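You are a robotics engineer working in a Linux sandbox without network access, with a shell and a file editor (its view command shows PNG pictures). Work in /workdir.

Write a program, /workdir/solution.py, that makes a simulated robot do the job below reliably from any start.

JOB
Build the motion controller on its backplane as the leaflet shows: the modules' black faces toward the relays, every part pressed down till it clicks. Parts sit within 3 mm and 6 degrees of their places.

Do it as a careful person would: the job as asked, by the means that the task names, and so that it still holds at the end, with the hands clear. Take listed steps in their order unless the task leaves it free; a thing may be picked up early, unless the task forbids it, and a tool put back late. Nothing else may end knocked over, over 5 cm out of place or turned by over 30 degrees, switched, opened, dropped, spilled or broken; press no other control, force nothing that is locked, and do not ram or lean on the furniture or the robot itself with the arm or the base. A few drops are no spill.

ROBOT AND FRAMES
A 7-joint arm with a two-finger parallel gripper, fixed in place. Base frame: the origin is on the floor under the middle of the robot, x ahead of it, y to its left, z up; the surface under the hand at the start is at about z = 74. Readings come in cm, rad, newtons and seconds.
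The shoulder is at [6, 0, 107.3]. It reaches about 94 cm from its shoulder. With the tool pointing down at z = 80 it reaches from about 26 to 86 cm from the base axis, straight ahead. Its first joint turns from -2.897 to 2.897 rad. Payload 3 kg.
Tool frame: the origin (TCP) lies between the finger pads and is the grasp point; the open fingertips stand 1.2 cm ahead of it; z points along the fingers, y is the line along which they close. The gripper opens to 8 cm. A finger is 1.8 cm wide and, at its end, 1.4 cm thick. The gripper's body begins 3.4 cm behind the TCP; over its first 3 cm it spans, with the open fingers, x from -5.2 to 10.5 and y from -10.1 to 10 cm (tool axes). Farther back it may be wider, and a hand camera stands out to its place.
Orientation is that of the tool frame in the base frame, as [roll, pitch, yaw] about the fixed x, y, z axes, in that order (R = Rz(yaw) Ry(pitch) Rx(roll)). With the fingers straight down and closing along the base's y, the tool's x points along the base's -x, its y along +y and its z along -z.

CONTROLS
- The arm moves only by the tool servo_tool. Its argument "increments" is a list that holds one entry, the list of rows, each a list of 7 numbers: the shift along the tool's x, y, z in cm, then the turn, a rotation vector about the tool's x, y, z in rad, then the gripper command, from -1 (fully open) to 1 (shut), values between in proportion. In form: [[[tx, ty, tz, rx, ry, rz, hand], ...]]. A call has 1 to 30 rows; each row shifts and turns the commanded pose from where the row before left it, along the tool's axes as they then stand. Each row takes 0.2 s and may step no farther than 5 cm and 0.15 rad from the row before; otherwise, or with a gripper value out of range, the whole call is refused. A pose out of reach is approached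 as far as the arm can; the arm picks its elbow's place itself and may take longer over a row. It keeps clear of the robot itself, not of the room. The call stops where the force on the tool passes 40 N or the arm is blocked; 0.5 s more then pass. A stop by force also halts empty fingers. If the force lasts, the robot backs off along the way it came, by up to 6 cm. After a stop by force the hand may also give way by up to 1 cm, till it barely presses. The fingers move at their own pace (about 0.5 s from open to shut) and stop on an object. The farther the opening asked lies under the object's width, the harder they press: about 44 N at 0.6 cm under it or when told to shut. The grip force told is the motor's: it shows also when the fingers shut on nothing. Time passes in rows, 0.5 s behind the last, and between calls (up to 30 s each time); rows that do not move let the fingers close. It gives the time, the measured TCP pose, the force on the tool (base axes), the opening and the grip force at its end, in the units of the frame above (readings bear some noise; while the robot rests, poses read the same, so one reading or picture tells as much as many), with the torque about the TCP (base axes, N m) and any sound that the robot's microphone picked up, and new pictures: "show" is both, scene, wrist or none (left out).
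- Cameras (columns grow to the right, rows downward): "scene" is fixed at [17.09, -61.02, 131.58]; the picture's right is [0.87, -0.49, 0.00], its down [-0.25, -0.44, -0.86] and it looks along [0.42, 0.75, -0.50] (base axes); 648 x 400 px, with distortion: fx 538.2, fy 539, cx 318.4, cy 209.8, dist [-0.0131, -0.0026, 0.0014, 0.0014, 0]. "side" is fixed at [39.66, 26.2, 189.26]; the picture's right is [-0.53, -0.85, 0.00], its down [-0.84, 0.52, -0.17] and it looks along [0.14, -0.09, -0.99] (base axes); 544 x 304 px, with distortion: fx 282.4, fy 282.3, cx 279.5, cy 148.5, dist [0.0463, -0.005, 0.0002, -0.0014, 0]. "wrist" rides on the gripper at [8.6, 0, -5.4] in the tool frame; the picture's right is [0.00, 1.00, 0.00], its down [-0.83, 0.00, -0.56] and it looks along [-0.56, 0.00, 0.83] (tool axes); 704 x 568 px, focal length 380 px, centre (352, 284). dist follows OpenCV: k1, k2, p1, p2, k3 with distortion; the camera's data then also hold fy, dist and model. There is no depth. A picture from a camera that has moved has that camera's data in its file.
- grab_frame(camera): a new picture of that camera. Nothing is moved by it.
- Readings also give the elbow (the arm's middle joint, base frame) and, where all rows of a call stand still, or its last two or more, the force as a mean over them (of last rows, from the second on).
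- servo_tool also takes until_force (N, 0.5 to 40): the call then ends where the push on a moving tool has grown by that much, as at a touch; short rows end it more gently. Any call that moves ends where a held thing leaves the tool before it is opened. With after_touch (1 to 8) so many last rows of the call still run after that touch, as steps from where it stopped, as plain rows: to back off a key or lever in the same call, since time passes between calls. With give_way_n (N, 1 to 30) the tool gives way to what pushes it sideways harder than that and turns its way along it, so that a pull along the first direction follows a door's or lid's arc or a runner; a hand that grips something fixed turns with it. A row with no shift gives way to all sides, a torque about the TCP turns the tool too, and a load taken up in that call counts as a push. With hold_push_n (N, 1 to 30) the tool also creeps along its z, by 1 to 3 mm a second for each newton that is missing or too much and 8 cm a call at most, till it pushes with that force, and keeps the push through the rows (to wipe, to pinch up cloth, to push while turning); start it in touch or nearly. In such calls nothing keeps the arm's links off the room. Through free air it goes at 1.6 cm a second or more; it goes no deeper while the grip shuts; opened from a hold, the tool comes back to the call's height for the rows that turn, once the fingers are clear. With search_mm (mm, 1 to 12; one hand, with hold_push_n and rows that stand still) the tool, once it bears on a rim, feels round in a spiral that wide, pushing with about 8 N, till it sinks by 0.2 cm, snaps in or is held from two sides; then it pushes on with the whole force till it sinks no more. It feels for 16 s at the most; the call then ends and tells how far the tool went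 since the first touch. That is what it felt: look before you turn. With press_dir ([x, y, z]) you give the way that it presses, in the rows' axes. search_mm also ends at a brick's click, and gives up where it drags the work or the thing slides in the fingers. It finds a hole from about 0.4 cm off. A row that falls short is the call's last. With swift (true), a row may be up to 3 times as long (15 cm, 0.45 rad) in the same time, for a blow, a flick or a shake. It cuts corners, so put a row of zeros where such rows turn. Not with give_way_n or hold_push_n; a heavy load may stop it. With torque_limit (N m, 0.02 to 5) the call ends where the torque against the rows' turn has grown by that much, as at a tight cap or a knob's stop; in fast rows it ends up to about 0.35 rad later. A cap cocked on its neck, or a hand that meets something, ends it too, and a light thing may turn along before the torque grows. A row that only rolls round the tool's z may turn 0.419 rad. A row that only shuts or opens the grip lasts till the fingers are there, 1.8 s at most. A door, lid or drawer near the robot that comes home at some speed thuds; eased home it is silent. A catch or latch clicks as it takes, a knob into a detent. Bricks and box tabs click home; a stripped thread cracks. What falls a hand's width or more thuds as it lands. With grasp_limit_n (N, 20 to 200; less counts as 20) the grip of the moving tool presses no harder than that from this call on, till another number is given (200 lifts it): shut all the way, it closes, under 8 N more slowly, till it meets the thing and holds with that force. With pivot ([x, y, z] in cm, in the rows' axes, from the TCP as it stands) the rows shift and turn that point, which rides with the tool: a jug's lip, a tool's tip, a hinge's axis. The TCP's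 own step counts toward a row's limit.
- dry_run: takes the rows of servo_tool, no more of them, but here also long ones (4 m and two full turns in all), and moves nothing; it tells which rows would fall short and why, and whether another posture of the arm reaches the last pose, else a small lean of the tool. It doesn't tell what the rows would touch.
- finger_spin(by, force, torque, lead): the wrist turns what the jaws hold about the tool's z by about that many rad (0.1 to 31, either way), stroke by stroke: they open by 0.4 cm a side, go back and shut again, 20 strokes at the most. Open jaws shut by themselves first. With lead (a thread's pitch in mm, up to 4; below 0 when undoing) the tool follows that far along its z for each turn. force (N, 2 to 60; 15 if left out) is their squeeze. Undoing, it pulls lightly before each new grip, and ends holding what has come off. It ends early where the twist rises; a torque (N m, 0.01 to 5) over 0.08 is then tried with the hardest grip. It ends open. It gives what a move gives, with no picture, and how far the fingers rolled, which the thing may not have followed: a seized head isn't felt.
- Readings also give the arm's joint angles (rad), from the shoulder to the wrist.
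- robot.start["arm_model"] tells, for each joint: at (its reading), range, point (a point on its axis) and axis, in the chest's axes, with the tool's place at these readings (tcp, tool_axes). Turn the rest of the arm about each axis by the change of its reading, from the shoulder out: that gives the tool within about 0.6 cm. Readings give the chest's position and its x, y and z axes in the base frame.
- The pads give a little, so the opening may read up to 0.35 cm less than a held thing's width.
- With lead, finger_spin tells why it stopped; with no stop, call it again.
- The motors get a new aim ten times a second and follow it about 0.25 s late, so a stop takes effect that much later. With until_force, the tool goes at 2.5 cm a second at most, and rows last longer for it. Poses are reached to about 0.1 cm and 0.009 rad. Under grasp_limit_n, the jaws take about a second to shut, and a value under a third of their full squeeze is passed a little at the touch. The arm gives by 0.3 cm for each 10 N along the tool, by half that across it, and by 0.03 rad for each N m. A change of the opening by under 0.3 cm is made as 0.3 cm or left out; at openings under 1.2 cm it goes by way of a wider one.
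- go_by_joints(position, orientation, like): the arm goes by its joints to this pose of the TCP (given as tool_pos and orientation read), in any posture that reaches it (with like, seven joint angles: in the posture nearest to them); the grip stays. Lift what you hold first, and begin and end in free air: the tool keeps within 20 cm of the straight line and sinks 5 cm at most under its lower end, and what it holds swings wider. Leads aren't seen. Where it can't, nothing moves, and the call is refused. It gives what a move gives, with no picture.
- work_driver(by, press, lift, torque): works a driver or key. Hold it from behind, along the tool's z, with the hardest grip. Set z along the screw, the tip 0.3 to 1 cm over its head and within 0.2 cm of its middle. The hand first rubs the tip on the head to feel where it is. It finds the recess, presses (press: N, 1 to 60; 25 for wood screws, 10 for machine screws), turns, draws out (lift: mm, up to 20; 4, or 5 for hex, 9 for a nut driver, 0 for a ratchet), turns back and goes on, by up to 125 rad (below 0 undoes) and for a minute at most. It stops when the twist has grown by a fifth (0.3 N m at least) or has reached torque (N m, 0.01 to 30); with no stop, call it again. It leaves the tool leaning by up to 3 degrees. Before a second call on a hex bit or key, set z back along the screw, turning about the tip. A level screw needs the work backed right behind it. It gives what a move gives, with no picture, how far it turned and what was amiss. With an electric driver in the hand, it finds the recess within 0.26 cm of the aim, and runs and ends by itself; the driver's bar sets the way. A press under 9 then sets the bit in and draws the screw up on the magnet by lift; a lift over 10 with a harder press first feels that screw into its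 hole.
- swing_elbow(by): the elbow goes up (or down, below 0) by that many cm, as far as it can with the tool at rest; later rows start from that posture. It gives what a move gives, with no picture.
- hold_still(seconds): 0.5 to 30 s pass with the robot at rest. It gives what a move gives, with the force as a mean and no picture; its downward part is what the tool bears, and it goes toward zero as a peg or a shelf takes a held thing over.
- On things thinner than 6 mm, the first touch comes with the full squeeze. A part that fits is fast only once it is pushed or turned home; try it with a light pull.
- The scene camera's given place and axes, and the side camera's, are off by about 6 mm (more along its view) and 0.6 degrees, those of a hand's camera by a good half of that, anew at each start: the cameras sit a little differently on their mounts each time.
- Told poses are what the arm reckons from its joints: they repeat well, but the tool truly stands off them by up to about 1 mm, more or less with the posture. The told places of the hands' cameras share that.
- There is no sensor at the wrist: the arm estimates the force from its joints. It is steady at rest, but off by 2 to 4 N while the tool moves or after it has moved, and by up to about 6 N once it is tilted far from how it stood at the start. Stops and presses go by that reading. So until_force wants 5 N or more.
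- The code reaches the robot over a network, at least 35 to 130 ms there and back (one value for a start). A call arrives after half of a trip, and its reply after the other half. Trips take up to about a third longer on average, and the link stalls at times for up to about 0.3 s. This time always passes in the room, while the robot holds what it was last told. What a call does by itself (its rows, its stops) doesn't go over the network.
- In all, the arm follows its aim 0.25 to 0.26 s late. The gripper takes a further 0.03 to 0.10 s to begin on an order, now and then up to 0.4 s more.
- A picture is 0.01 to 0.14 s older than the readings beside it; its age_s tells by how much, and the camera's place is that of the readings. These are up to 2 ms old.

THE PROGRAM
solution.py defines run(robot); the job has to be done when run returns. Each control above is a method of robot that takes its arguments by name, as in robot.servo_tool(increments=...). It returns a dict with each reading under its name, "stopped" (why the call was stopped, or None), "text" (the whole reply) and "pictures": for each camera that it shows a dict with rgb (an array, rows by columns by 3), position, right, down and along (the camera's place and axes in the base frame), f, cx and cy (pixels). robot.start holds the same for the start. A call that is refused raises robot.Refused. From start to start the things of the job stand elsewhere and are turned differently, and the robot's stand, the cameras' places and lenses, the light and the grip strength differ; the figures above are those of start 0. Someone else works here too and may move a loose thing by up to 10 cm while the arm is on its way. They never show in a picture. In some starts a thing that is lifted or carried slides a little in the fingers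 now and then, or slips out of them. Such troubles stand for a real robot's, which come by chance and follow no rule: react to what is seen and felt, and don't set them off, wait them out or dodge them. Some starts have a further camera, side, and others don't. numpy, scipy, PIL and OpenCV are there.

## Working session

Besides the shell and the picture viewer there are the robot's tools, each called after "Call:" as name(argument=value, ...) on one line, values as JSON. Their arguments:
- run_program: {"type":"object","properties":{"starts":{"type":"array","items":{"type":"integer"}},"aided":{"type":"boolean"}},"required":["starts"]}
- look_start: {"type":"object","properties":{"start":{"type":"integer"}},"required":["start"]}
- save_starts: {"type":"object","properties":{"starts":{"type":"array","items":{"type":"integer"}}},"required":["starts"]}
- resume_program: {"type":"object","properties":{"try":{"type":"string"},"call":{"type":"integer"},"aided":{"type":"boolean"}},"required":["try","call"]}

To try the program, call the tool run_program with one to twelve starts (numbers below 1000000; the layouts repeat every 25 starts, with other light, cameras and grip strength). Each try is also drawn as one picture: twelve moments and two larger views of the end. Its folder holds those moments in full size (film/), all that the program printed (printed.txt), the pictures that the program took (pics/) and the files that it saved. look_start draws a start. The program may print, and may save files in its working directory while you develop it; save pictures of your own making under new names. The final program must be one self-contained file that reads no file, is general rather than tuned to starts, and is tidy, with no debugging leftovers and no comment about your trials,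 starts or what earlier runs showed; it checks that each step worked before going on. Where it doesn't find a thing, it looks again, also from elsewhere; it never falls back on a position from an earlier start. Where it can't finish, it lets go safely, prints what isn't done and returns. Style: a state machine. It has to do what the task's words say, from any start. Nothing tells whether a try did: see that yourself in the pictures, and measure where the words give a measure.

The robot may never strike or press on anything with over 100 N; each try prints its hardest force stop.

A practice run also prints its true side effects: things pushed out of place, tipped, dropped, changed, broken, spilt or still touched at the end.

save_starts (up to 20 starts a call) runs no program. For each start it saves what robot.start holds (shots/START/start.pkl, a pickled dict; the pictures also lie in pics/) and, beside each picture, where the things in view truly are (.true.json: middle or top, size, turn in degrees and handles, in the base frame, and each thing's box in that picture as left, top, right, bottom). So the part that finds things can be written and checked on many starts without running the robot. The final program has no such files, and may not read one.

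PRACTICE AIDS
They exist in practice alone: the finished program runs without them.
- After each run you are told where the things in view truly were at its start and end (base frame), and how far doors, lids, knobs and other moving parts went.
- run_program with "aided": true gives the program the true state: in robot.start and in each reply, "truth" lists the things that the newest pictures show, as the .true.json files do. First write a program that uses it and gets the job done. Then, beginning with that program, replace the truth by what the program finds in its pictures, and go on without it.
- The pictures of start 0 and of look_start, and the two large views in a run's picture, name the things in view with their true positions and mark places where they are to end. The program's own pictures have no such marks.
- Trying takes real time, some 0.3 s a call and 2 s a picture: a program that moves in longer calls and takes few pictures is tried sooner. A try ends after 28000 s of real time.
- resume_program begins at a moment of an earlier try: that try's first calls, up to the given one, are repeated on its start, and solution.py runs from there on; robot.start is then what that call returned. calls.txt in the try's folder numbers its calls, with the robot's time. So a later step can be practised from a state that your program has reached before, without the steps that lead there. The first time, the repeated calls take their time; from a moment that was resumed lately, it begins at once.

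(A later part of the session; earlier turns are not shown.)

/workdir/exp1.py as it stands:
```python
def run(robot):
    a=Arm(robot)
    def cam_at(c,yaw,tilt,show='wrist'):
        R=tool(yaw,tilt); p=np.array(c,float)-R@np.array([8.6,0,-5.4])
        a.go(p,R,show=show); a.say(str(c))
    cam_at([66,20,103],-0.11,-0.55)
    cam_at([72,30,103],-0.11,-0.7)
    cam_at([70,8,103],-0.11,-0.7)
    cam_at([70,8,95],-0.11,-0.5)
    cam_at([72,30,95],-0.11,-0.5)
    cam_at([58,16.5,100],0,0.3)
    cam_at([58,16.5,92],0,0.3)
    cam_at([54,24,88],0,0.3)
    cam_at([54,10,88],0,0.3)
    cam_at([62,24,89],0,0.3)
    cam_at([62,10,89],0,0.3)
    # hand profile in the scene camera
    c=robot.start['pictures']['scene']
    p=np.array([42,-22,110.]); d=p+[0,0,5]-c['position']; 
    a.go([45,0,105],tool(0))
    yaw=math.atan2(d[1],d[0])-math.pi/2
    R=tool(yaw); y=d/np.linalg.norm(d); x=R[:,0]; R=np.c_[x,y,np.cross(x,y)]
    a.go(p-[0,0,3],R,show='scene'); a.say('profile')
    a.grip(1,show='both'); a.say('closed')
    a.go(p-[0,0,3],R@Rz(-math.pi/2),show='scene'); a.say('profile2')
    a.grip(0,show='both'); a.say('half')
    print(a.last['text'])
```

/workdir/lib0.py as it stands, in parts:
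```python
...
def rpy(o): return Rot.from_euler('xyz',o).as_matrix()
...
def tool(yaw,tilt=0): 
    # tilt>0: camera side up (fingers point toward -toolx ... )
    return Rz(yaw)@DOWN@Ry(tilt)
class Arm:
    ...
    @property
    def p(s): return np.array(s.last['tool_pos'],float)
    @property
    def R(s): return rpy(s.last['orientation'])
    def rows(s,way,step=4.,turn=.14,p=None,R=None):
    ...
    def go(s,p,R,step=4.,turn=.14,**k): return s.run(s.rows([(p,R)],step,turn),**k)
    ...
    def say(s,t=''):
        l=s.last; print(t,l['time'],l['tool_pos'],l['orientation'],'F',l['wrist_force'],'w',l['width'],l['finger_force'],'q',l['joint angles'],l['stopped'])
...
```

View /workdir/view/a.png

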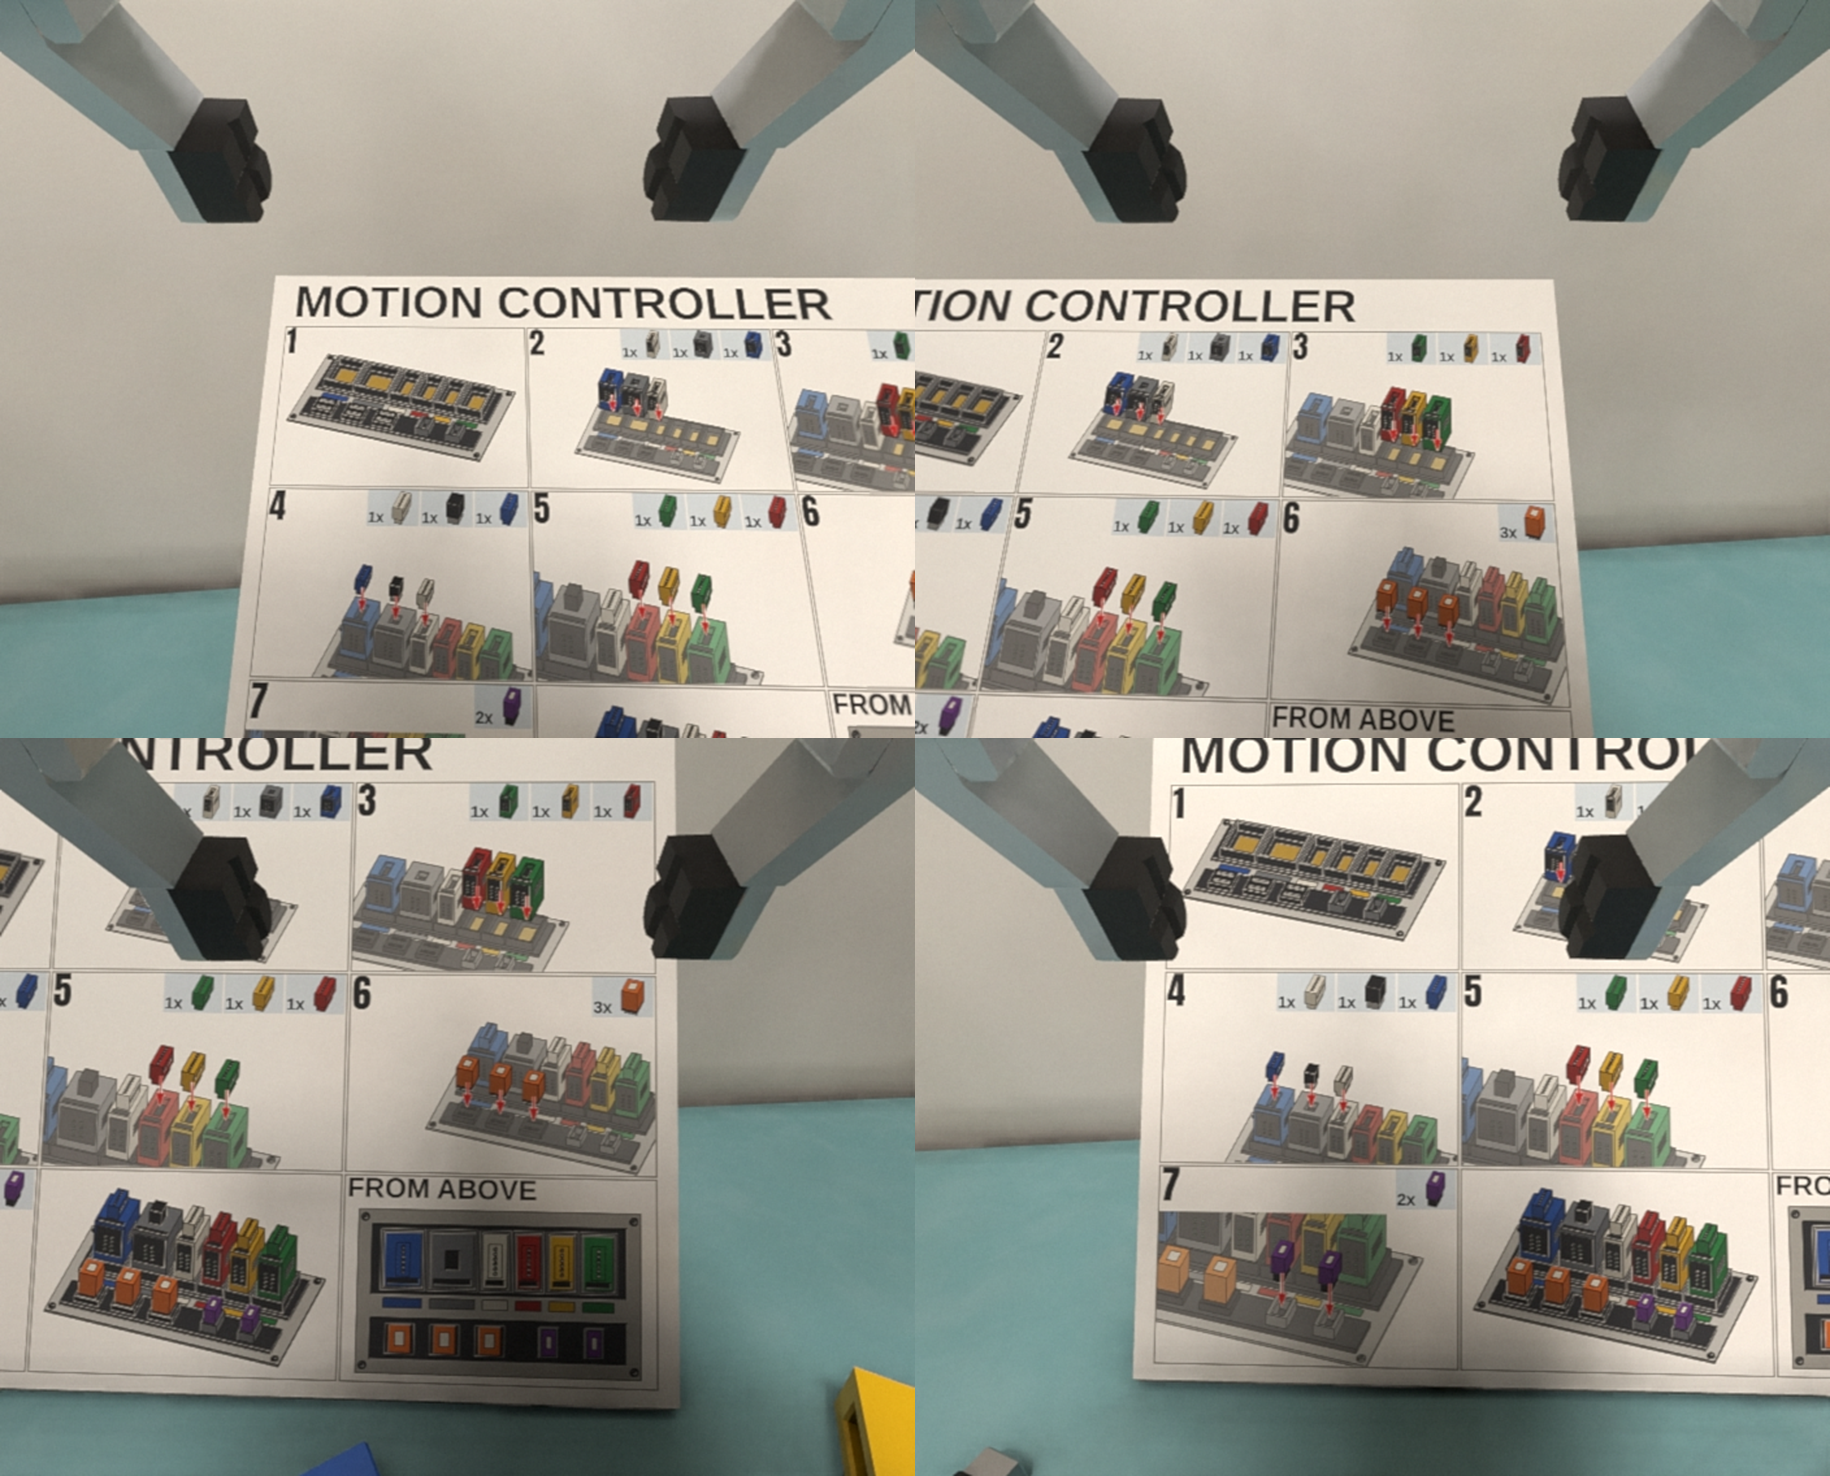

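```bash
cd /workdir; cat > vw.py <<'E'
from PIL import Image, ImageDraw
import glob, json, numpy as np
def mont(fs,name='view/a.png',k=1.0,cols=2,rot=0,crop=None,label=True):
    ims=[(Image.open(f) if isinstance(f,str) else Image.fromarray(f)).convert('RGB') for f in fs]
    if crop: ims=[im.crop(crop) for im in ims]
    ims=[im.rotate(rot) for im in ims]
    w,h=int(max(i.width for i in ims)*k),int(max(i.height for i in ims)*k)
    M=Image.new('RGB',(w*cols,h*((len(ims)+cols-1)//cols)))
    for i,im in enumerate(ims):
        im=im.resize((int(im.width*k),int(im.height*k)),Image.LANCZOS)
        if label and isinstance(fs[i],str): ImageDraw.Draw(im).text((3,3),fs[i].split('/')[-1],fill='red')
        M.paste(im,((i%cols)*w,(i//cols)*h))
    M.save(name)
def load(f):
    c=json.load(open(f[:-4]+'.json')); c={k:(np.array(v) if isinstance(v,list) else v) for k,v in c.items()}
    c['rgb']=np.array(Image.open(f).convert('RGB')); return c
def proj(c,P):
    d=np.atleast_2d(P)-c['position']; z=d@c['along']
    return np.c_[c['cx']+c['f']*(d@c['right'])/z, c['cy']+c.get('fy',c['f'])*(d@c['down'])/z]
E
python3 - <<'E'
from vw import *
d='runs/003_start0/pics/'
mont([d+f'{n:03d}_wrist.png' for n in (10,11,12,14)],k=1.25,crop=(0,0,704,420))
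import cv2
ims=[]
for n in (16,17,18):
    c=load(d+f'{n:03d}_scene.png'); ims.append(c['rgb'])
mont(ims,'view/b.png',k=1.4)
E
```

```text
(no output)
```

View /workdir/view/a.png

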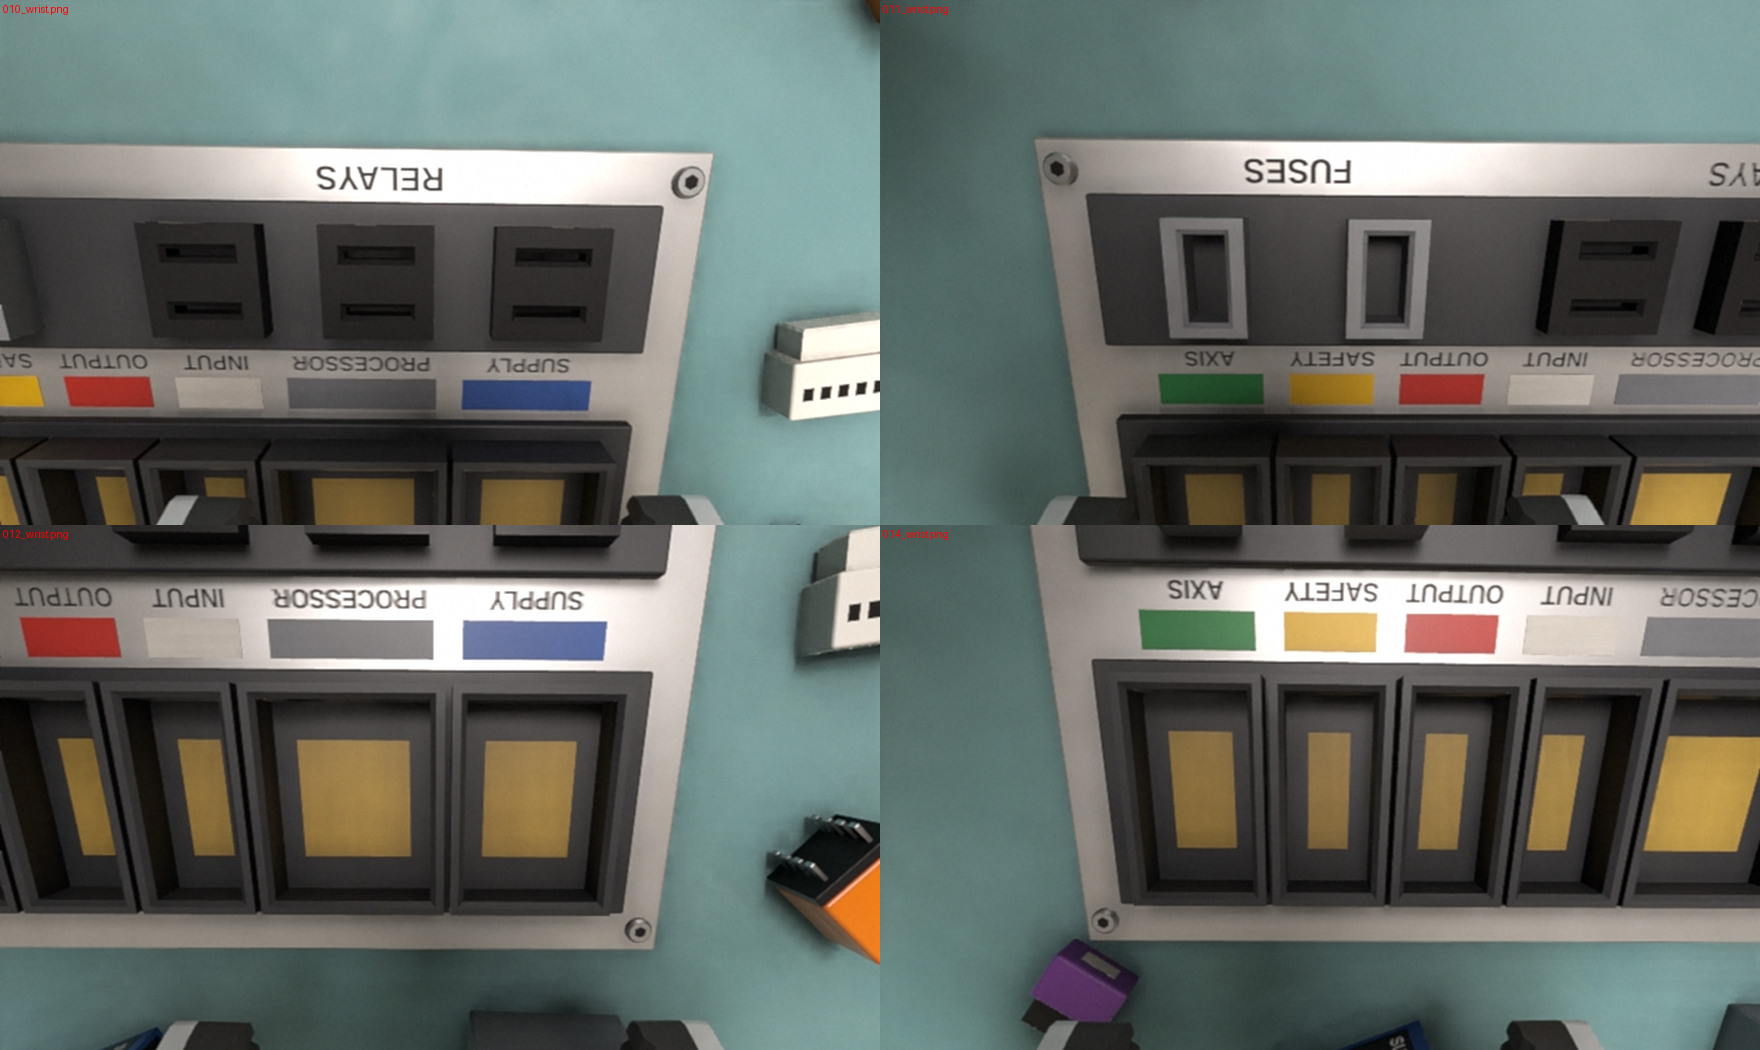

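View /workdir/view/b.png

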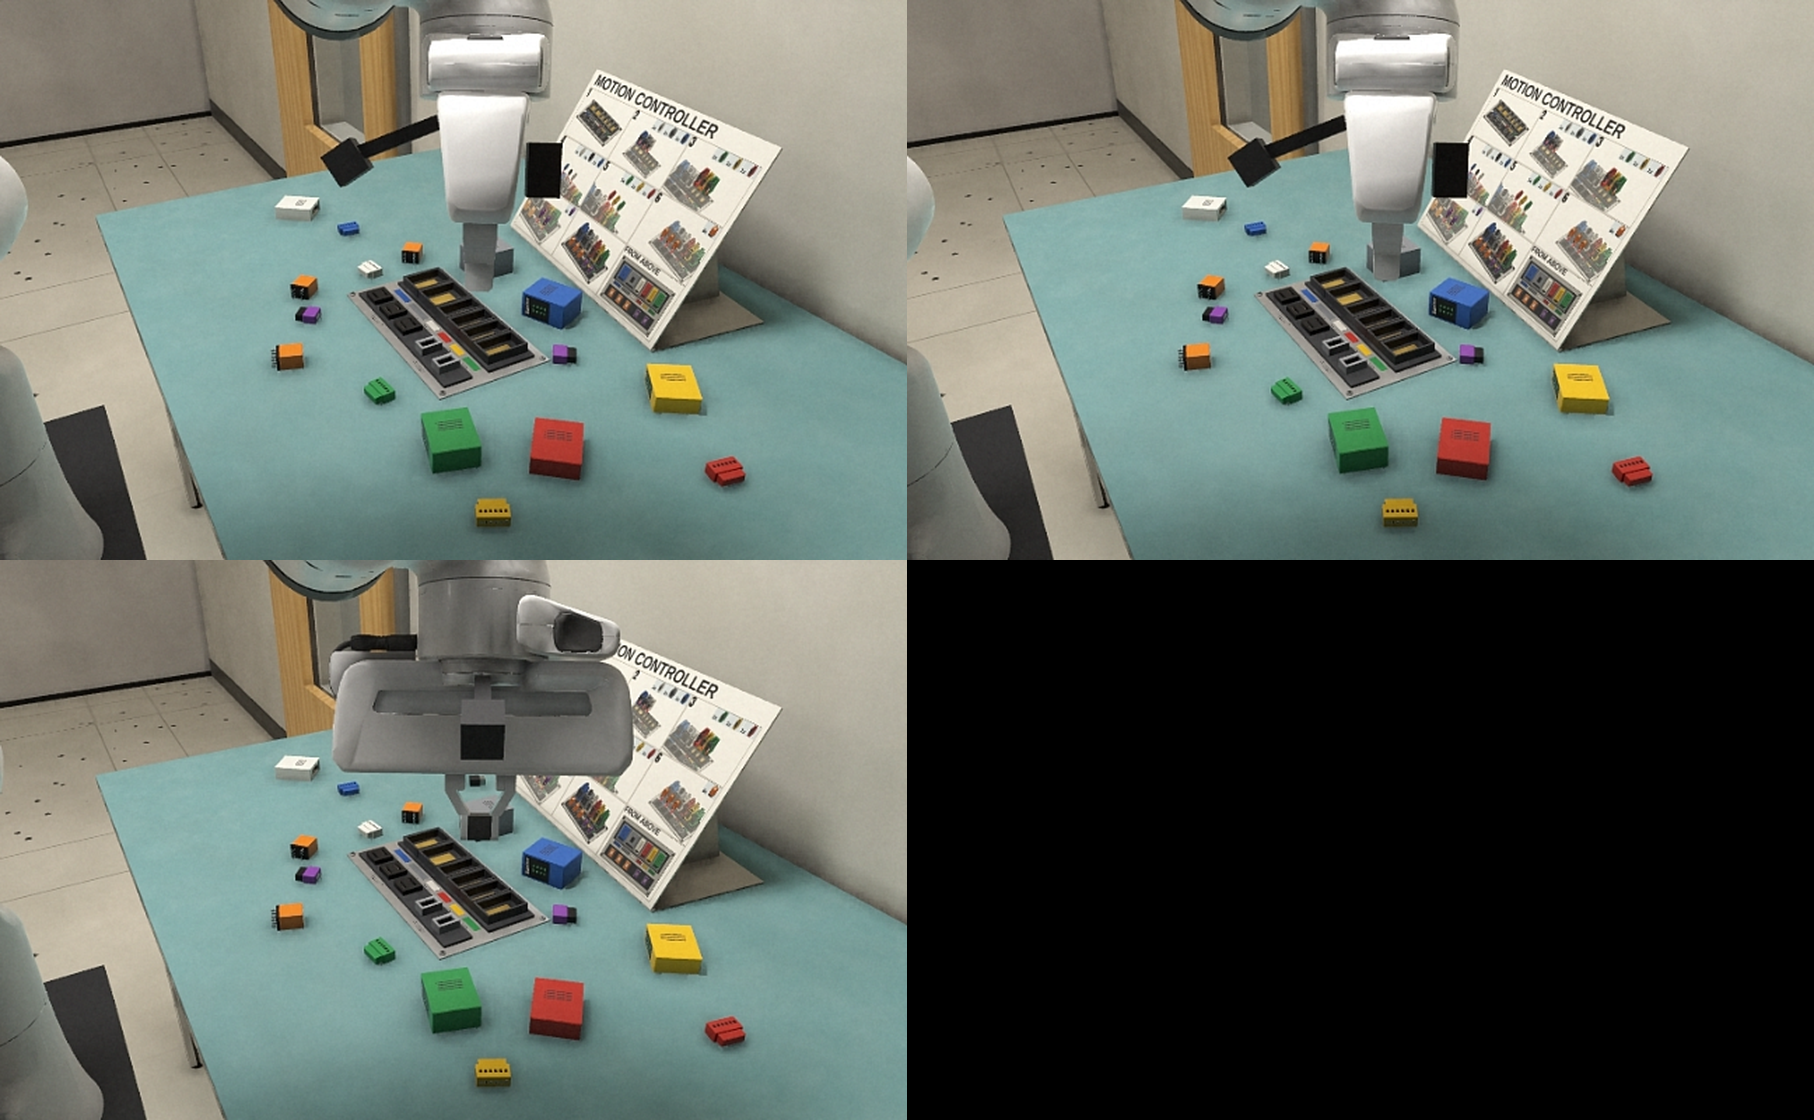

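```bash
cd /workdir; python3 - <<'E'
from vw import *
from lib0 import *
import cv2
d='runs/003_start0/pics/'
def warp(c,p,R,ax,ay,rx,ry,off=0,s=30):
    X,Y=np.meshgrid(np.arange(rx[0],rx[1],1/s),np.arange(ry[0],ry[1],1/s))
    n=np.cross(R[:,ax],R[:,ay])
    P=p+X.reshape(-1,1)*R[:,ax]+Y.reshape(-1,1)*R[:,ay]
    uv=proj(c,P).astype(np.float32).reshape(*X.shape,2)
    im=cv2.remap(c['rgb'],uv[...,0],uv[...,1],cv2.INTER_CUBIC)
    for x in range(rx[0],rx[1]):
        u=int((x-rx[0])*s); im[:,u]=im[:,u]*.7+np.array([255,0,0])*(.3); 
        cv2.putText(im,str(x),(u,12),0,.35,(255,255,0),1)
    for y in range(ry[0],ry[1]):
        v=int((y-ry[0])*s); im[v]=im[v]*.7+np.array([255,0,0])*.3
        cv2.putText(im,str(y),(0,v),0,.35,(255,255,0),1)
    return im
a=warp(load(d+'017_scene.png'),np.array([42.02,-22,107.06]),rpy([-2.796,.002,2.567]),0,2,(-8,13),(-16,3),s=36)
b=warp(load(d+'018_scene.png'),np.array([41.99,-21.96,106.91]),rpy([-3.138,-.342,-2.135]),1,2,(-11,11),(-16,3),s=36)
def gam(im): return ((im/255.)**.55*255).astype(np.uint8)
c=cv2.resize(gam(load(d+'002_wrist.png')['rgb'][370:520,100:260]),None,fx=4,fy=4,interpolation=cv2.INTER_CUBIC)
e=cv2.resize(gam(load(d+'019_wrist.png')['rgb'][370:520,200:400]),None,fx=4,fy=4,interpolation=cv2.INTER_CUBIC)
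mont([a,b,c,e])
for s in range(8):
    st=pickle.load(open(f'shots/{s}/start.pkl','rb')); c=st['pictures']['wrist']; R=rpy(st['orientation'])
    g=c['rgb'].max(2); m=(g<45); m[:380]=0; m[510:]=0
    print(s,(R.T@(c['position']-st['tool_pos'])).round(2),(R.T@c['along']).round(4),(R.T@c['right']).round(4), c['f'],c['cx'],c['cy'])
E
```

```text
0 [ 8.77 -0.05 -5.29] [-5.622e-01 -5.000e-04  8.270e-01] [7.0e-04 1.0e+00 1.1e-03] 380.4 352.0 284.0
1 [ 8.78 -0.02 -5.27] [-5.627e-01 -8.000e-04  8.268e-01] [2.e-04 1.e+00 1.e-03] 380.4 352.0 284.0
2 [ 8.51  0.06 -5.29] [-5.615e-01 -7.000e-04  8.275e-01] [-8.e-04  1.e+00  2.e-04] 380.4 352.0 284.0
3 [ 8.6  -0.14 -5.31] [-5.622e-01 -1.000e-04  8.270e-01] [0.0014 1.     0.001 ] 380.4 352.0 284.0
4 [ 8.74  0.09 -5.33] [-5.636e-01  1.000e-04  8.261e-01] [8.e-04 1.e+00 4.e-04] 380.4 352.0 284.0
5 [ 8.54  0.03 -5.33] [-0.5621 -0.0009  0.827 ] [-5.e-04  1.e+00  7.e-04] 380.4 352.0 284.0
6 [ 8.77  0.   -5.34] [-5.611e-01 -3.000e-04  8.277e-01] [-1.2e-03  1.0e+00 -4.0e-04] 380.4 352.0 284.0
7 [ 8.67 -0.16 -5.32] [-0.5627 -0.0009  0.8267] [-1.e-04  1.e+00  1.e-03] 380.4 352.0 284.0
```

View /workdir/view/a.png

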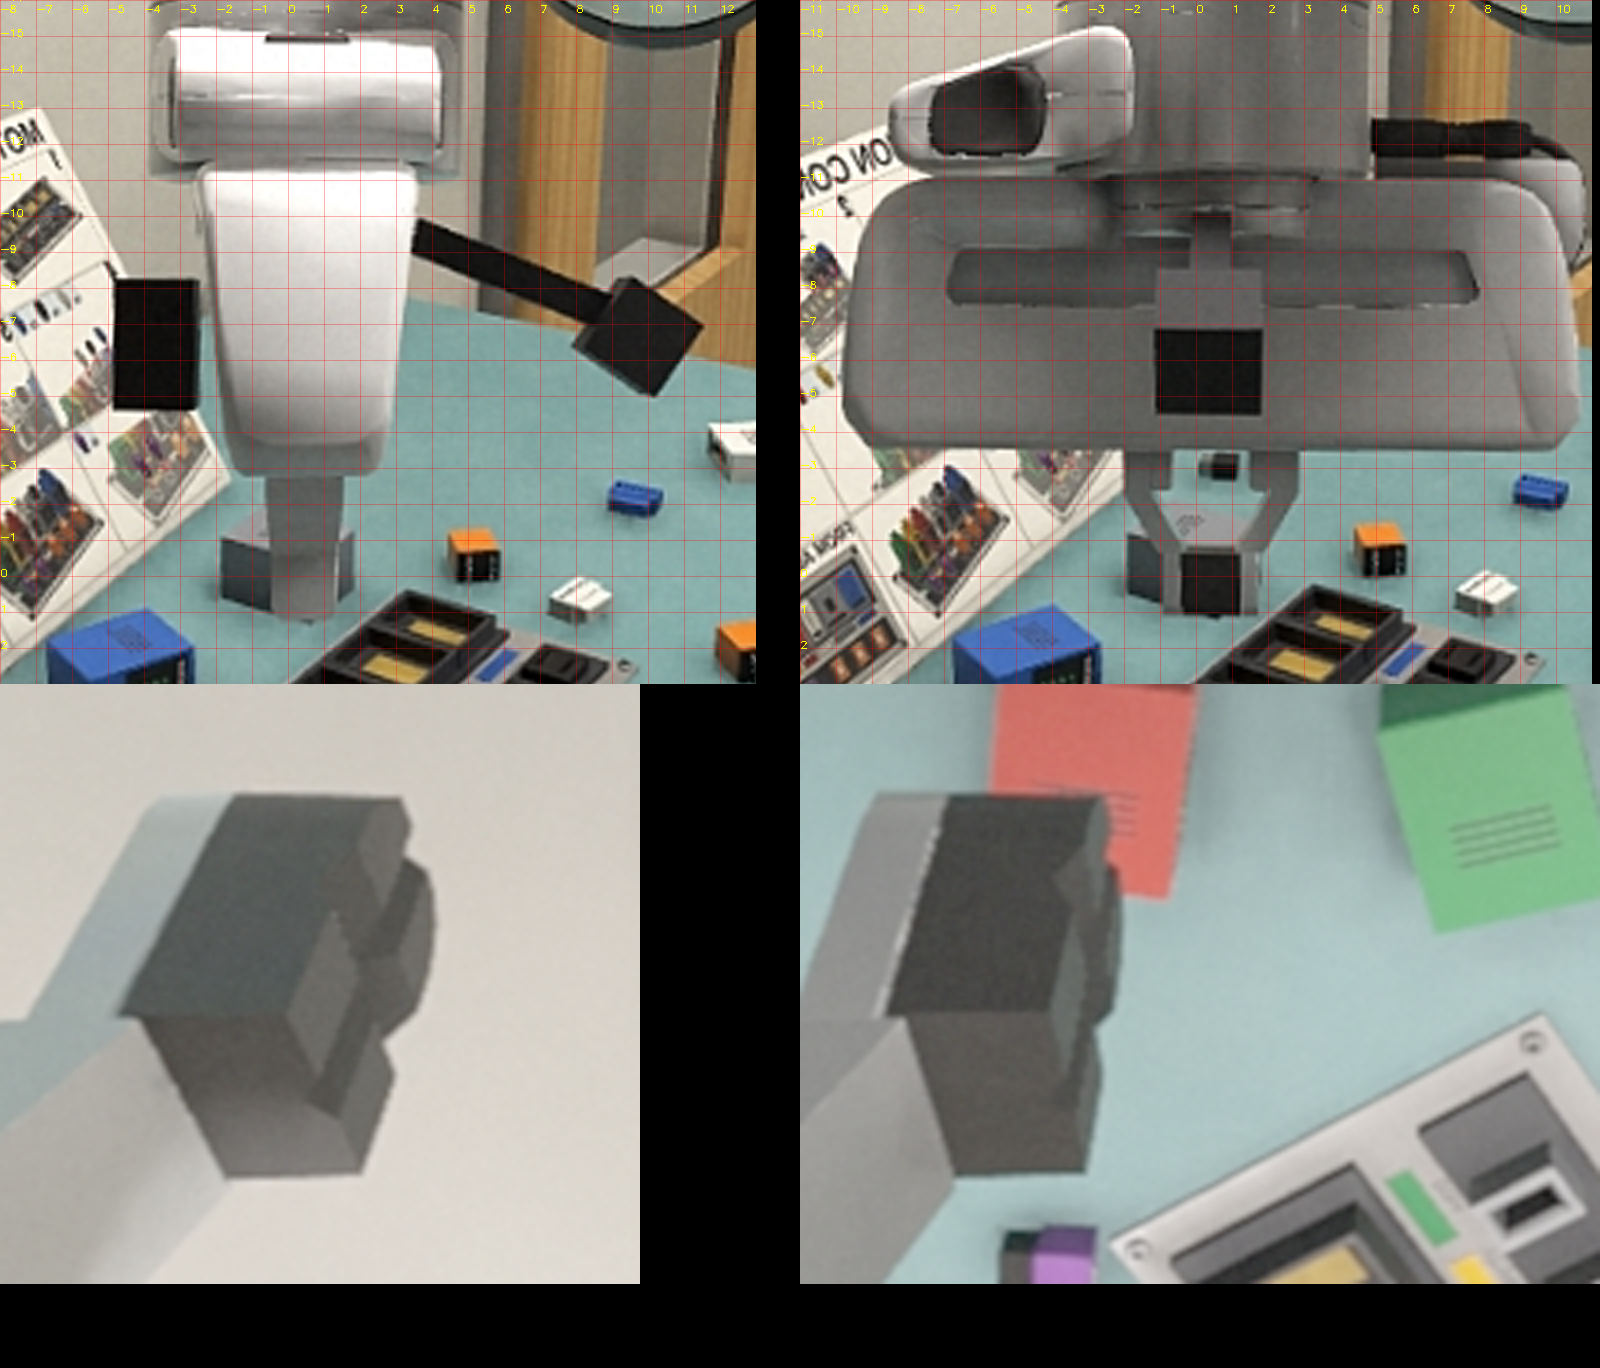

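```bash
cd /workdir; python3 - <<'E'
from vw import *
from lib0 import *
import cv2
def top(c,z=74,rx=(-20,120),ry=(-100,110),s=4):
    X,Y=np.meshgrid(np.arange(rx[1],rx[0],-1/s),np.arange(ry[1],ry[0],-1/s),indexing='ij')
    P=np.c_[X.ravel(),Y.ravel(),np.full(X.size,z)]
    d=P-c['position']; zz=d@c['along']; x=d@c['right']/zz; y=d@c['down']/zz; r2=x*x+y*y; k=c.get('dist',[0]*5)
    q=1+k[0]*r2+k[1]*r2*r2
    u=c['cx']+c['f']*x*q; v=c['cy']+c.get('fy',c['f'])*y*q; u[(zz<0)|(r2>2)]=-9
    im=cv2.remap(c['rgb'],u.reshape(X.shape).astype(np.float32),v.reshape(X.shape).astype(np.float32),cv2.INTER_LINEAR)
    for x in range(rx[0],rx[1],20): im[min(int((rx[1]-x)*s),len(im)-1)]=(255,0,0); cv2.putText(im,str(x),(0,int((rx[1]-x)*s)),0,.4,(255,255,0),1)
    for y in range(ry[0],ry[1],20): im[:,min(int((ry[1]-y)*s),im.shape[1]-1)]=(255,0,0); cv2.putText(im,str(y),(int((ry[1]-y)*s),12),0,.4,(255,255,0),1)
    return im
mont([top(load(f'shots/{s}/pics/000_side.png'),s=3) for s in (0,1,4,6,10,19,22,18,5)],cols=3)
E
```

```text
(no output)
```

View /workdir/view/a.png

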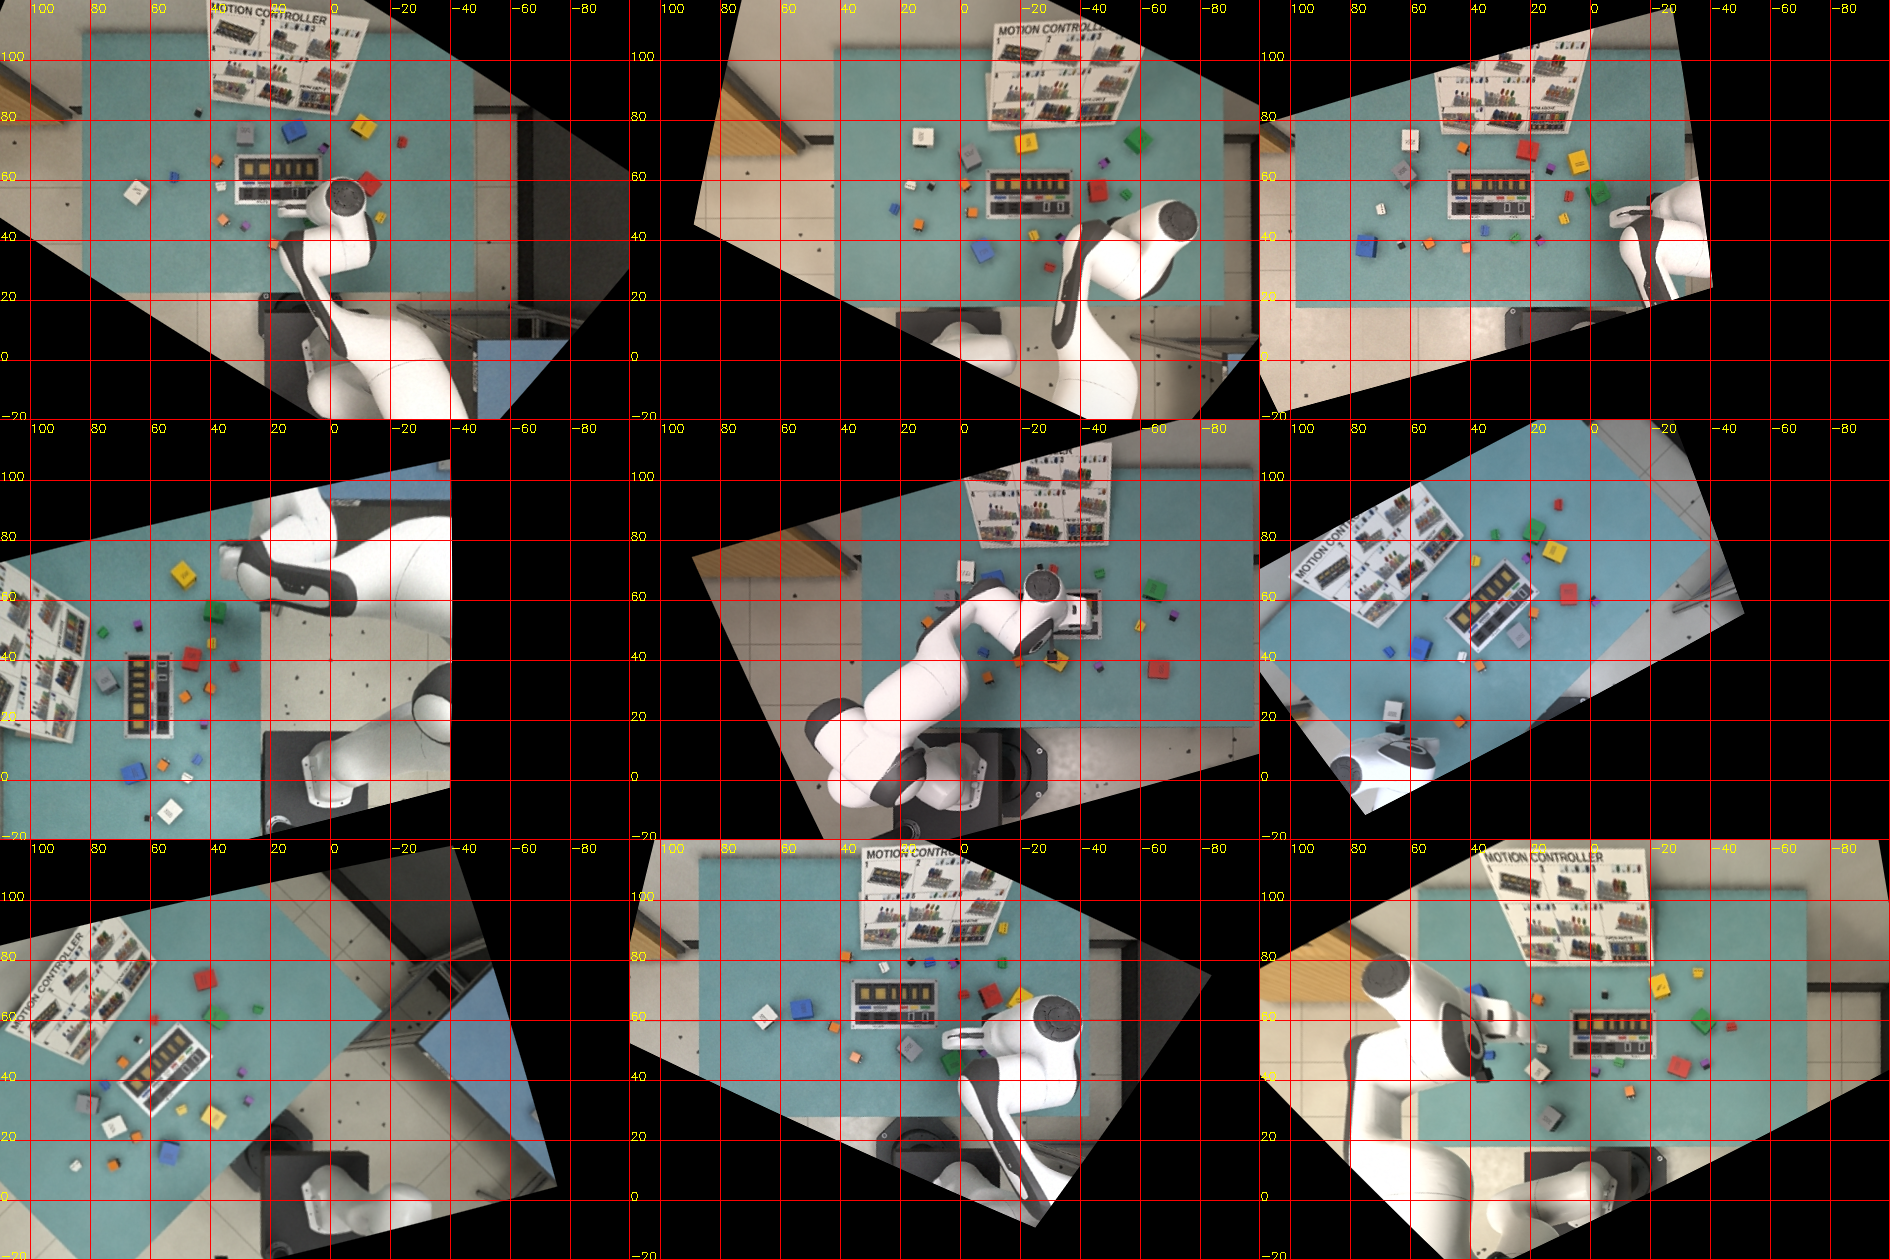

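```bash
cd /workdir; cat > exp2.py <<'E'
def run(robot):
    a=Arm(robot)
    spot=np.array([44,-33.]); yaw=-0.5
    a.g=0
    a.go([*spot,90],tool(yaw))
    for t in (0,20,35,45,50,55,60,-25,-35,-40,-45,-50,0):
        R=tool(yaw,math.radians(t))
        a.go([*spot,84],R)
        a.go([*spot,79.0 if abs(t)>36 else 77],R); a.say('above')
        p=a.p
        r=a.go([*spot,74.5],R,step=0.25,until_force=6,show='scene' if t in (55,-45) else 'none')
        a.say('tilt %d'%t); print('   torque',r['ft_torque'],'elbow',r['elbow'])
        if t==0: print(r['text'])
        a.go([*spot,84],R)
    print(robot.dry_run(increments=[a.rows([([95,-20,76],tool(0))],step=100,turn=3)])['text'])
    print(robot.dry_run(increments=[a.rows([([60,-20,76],tool(0))],step=100,turn=3)]))
E
cat lib0.py exp2.py > solution.py
```

```text
(no output)
```

Call:
run_program(starts=[0], aided=true)

```text
start 0: the program ran to its end; ended at 92 s after 56 calls; force stops 0; side effects: none; picture: runs/004_start0/film.png
truly, at the start (base frame, cm): supply module middle [75.8, 12.0, 75.9], turned -67.0 degrees; processor module middle [74.7, 27.9, 76.2], turned 178.0 degrees; input module middle [56.0, 63.3, 75.2], turned 141.0 degrees; output module middle [58.7, -12.4, 75.2], turned -130.0 degrees; safety module middle [77.3, -10.7, 75.2], turned -124.0 degrees; axis module middle [49.0, -5.8, 75.5], turned -107.0 degrees; terminal block middle [61.1, 51.3, 74.7], turned -95.0 degrees; memory block middle [82.5, 43.3, 74.7], turned -25.0 degrees; terminal block middle [58.1, 35.9, 74.7], turned -172.0 degrees; terminal block middle [72.5, -23.9, 74.7], turned -102.0 degrees; terminal block middle [47.8, -16.3, 74.7], turned 62.0 degrees; terminal block middle [46.2, 6.9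, 74.7], turned -174.0 degrees; plug-in relay middle [46.7, 34.9, 75.1], turned 42.0 degrees; plug-in relay middle [38.7, 18.9, 75.1], turned -19.0 degrees; plug-in relay middle [66.1, 36.8, 75.1], turned 50.0 degrees; fuse carrier middle [44.9, 28.1, 74.7], turned 139.0 degrees
truly, at the end (base frame, cm): supply module middle [75.8, 12.0, 75.9], turned -67.0 degrees; processor module middle [74.7, 27.9, 76.2], turned 178.0 degrees; input module middle [56.0, 63.3, 75.2], turned 141.0 degrees; output module middle [58.7, -12.4, 75.2], turned -130.0 degrees; safety module middle [77.3, -10.7, 75.2], turned -124.0 degrees; axis module middle [49.0, -5.8, 75.5], turned -107.0 degrees; terminal block middle [61.1, 51.3, 74.7], turned -95.0 degrees; memory block middle [82.5, 43.3, 74.7], turned -25.0 degrees; terminal block middle [58.1, 35.9, 74.7], turned -172.0 degrees; terminal block middle [72.5, -23.9, 74.7], turned -102.0 degrees; terminal block middle [47.8, -16.3, 74.7], turned 62.0 degrees; terminal block middle [46.2, 6.9, 74.7], turned -174.0 degrees; plug-in relay middle [46.7, 34.9, 75.1], turned 42.0 degrees; plug-in relay middle [38.7, 18.9, 75.1], turned -19.0 degrees; plug-in relay middle [66.1, 36.8, 75.1], turned 50.0 degrees; fuse carrier middle [44.9, 28.1, 74.7], turned 139.0 degrees
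commanded pose now lies on the row's line, as far along as the tool got
would fall short: row 1 (row 1: the arm is stretched; short by 12.6 cm and 0.122 rad; no clear posture reaches the last pose from here)
{'stopped': None, 'text': 'every row is in reach', 'every row is in reach': '', 'truth': [{'name': 'supply module', 'centre': [75.8, 12.0, 75.9], 'size': [3.8, 5.4, 6.7], 'yaw': -67.0, 'tilt': 90, 'foot_top_z': [74.0, 77.8]}, {'name': 'processor module', 'centre': [74.7, 27.9, 76.2], 'size': [4.4, 5.4, 6.7], 'yaw': 178.0, 'tilt': 90, 'foot_top_z': [74.0, 78.4]}, {'name': 'input module', 'centre': [56.0, 63.3, 75.2], 'size': [2.4, 5.4, 6.7], 'yaw': 141.0, 'tilt': 90, 'foot_top_z': [74.0, 76.4]}, {'name': 'output module', 'centre': [58.7, -12.4, 75.2], 'size': [2.4, 5.4, 6.7], 'yaw': -130.0, 'tilt': 90, 'foot_top_z': [74.0, 76.4]}, {'name': 'safety module', 'centre': [77.3, -10.7, 75.2], 'size': [2.4, 5.4, 6.7], 'yaw': -124.0, 'tilt': 90, 'foot_top_z': [74.0, 76.4]}, {'name': 'axis module', 'centre': [49.0, -5.8, 75.5], 'size': [3.0, 5.4, 6.7], 'yaw': -107.0, 'tilt': 90, 'foot_top_z': [74.0, 77.0]}, {'name': 'terminal block', 'centre': [61.1, 51.3, 74.7], 'size': [1.4, 3.4, 2.7], 'yaw': -95.0, 'tilt': 90, 'foot_top_z': [74.0, 75.4]}, {'name': 'memory block', 'centre': [82.5, 43.3, 74.7], 'size': [1.5, 2.0, 2.8], 'yaw': -25.0, 'tilt': 90, 'foot_top_z': [74.0, 75.5]}, {'name': 'terminal block', 'centre': [58.1, 35.9, 74.7], 'size': [1.4, 3.4, 2.7], 'yaw': -172.0, 'tilt': 90, 'foot_top_z': [74.0, 75.4]}, {'name': 'terminal block', 'centre': [72.5, -23.9, 74.7], 'size': [1.4, 3.4, 2.7], 'yaw': -102.0, 'tilt': 90, 'foot_top_z': [74.0, 75.4]}, {'name': 'terminal block', 'centre': [47.8, -16.3, 74.7], 'size': [1.4, 3.4, 2.7], 'yaw': 62.0, 'tilt': 90, 'foot_top_z': [74.0, 75.4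]}, {'name': 'terminal block', 'centre': [46.2, 6.9, 74.7], 'size': [1.4, 3.4, 2.7], 'yaw': -174.0, 'tilt': 90, 'foot_top_z': [74.0, 75.4]}, {'name': 'plug-in relay', 'centre': [46.7, 34.9, 75.1], 'size': [2.2, 2.8, 4.1], 'yaw': 42.0, 'tilt': 90, 'foot_top_z': [74.0, 76.2]}, {'name': 'plug-in relay', 'centre': [38.7, 18.9, 75.1], 'size': [2.2, 2.8, 4.1], 'yaw': -19.0, 'tilt': 90, 'foot_top_z': [74.0, 76.2]}, {'name': 'plug-in relay', 'centre': [66.1, 36.8, 75.1], 'size': [2.2, 2.8, 4.1], 'yaw': 50.0, 'tilt': 90, 'foot_top_z': [74.0, 76.2]}, {'name': 'fuse carrier', 'centre': [44.9, 28.1, 74.7], 'size': [1.4, 2.6, 3.1], 'yaw': 139.0, 'tilt': 90, 'foot_top_z': [74.0, 75.4]}], 'pictures': {}}
```

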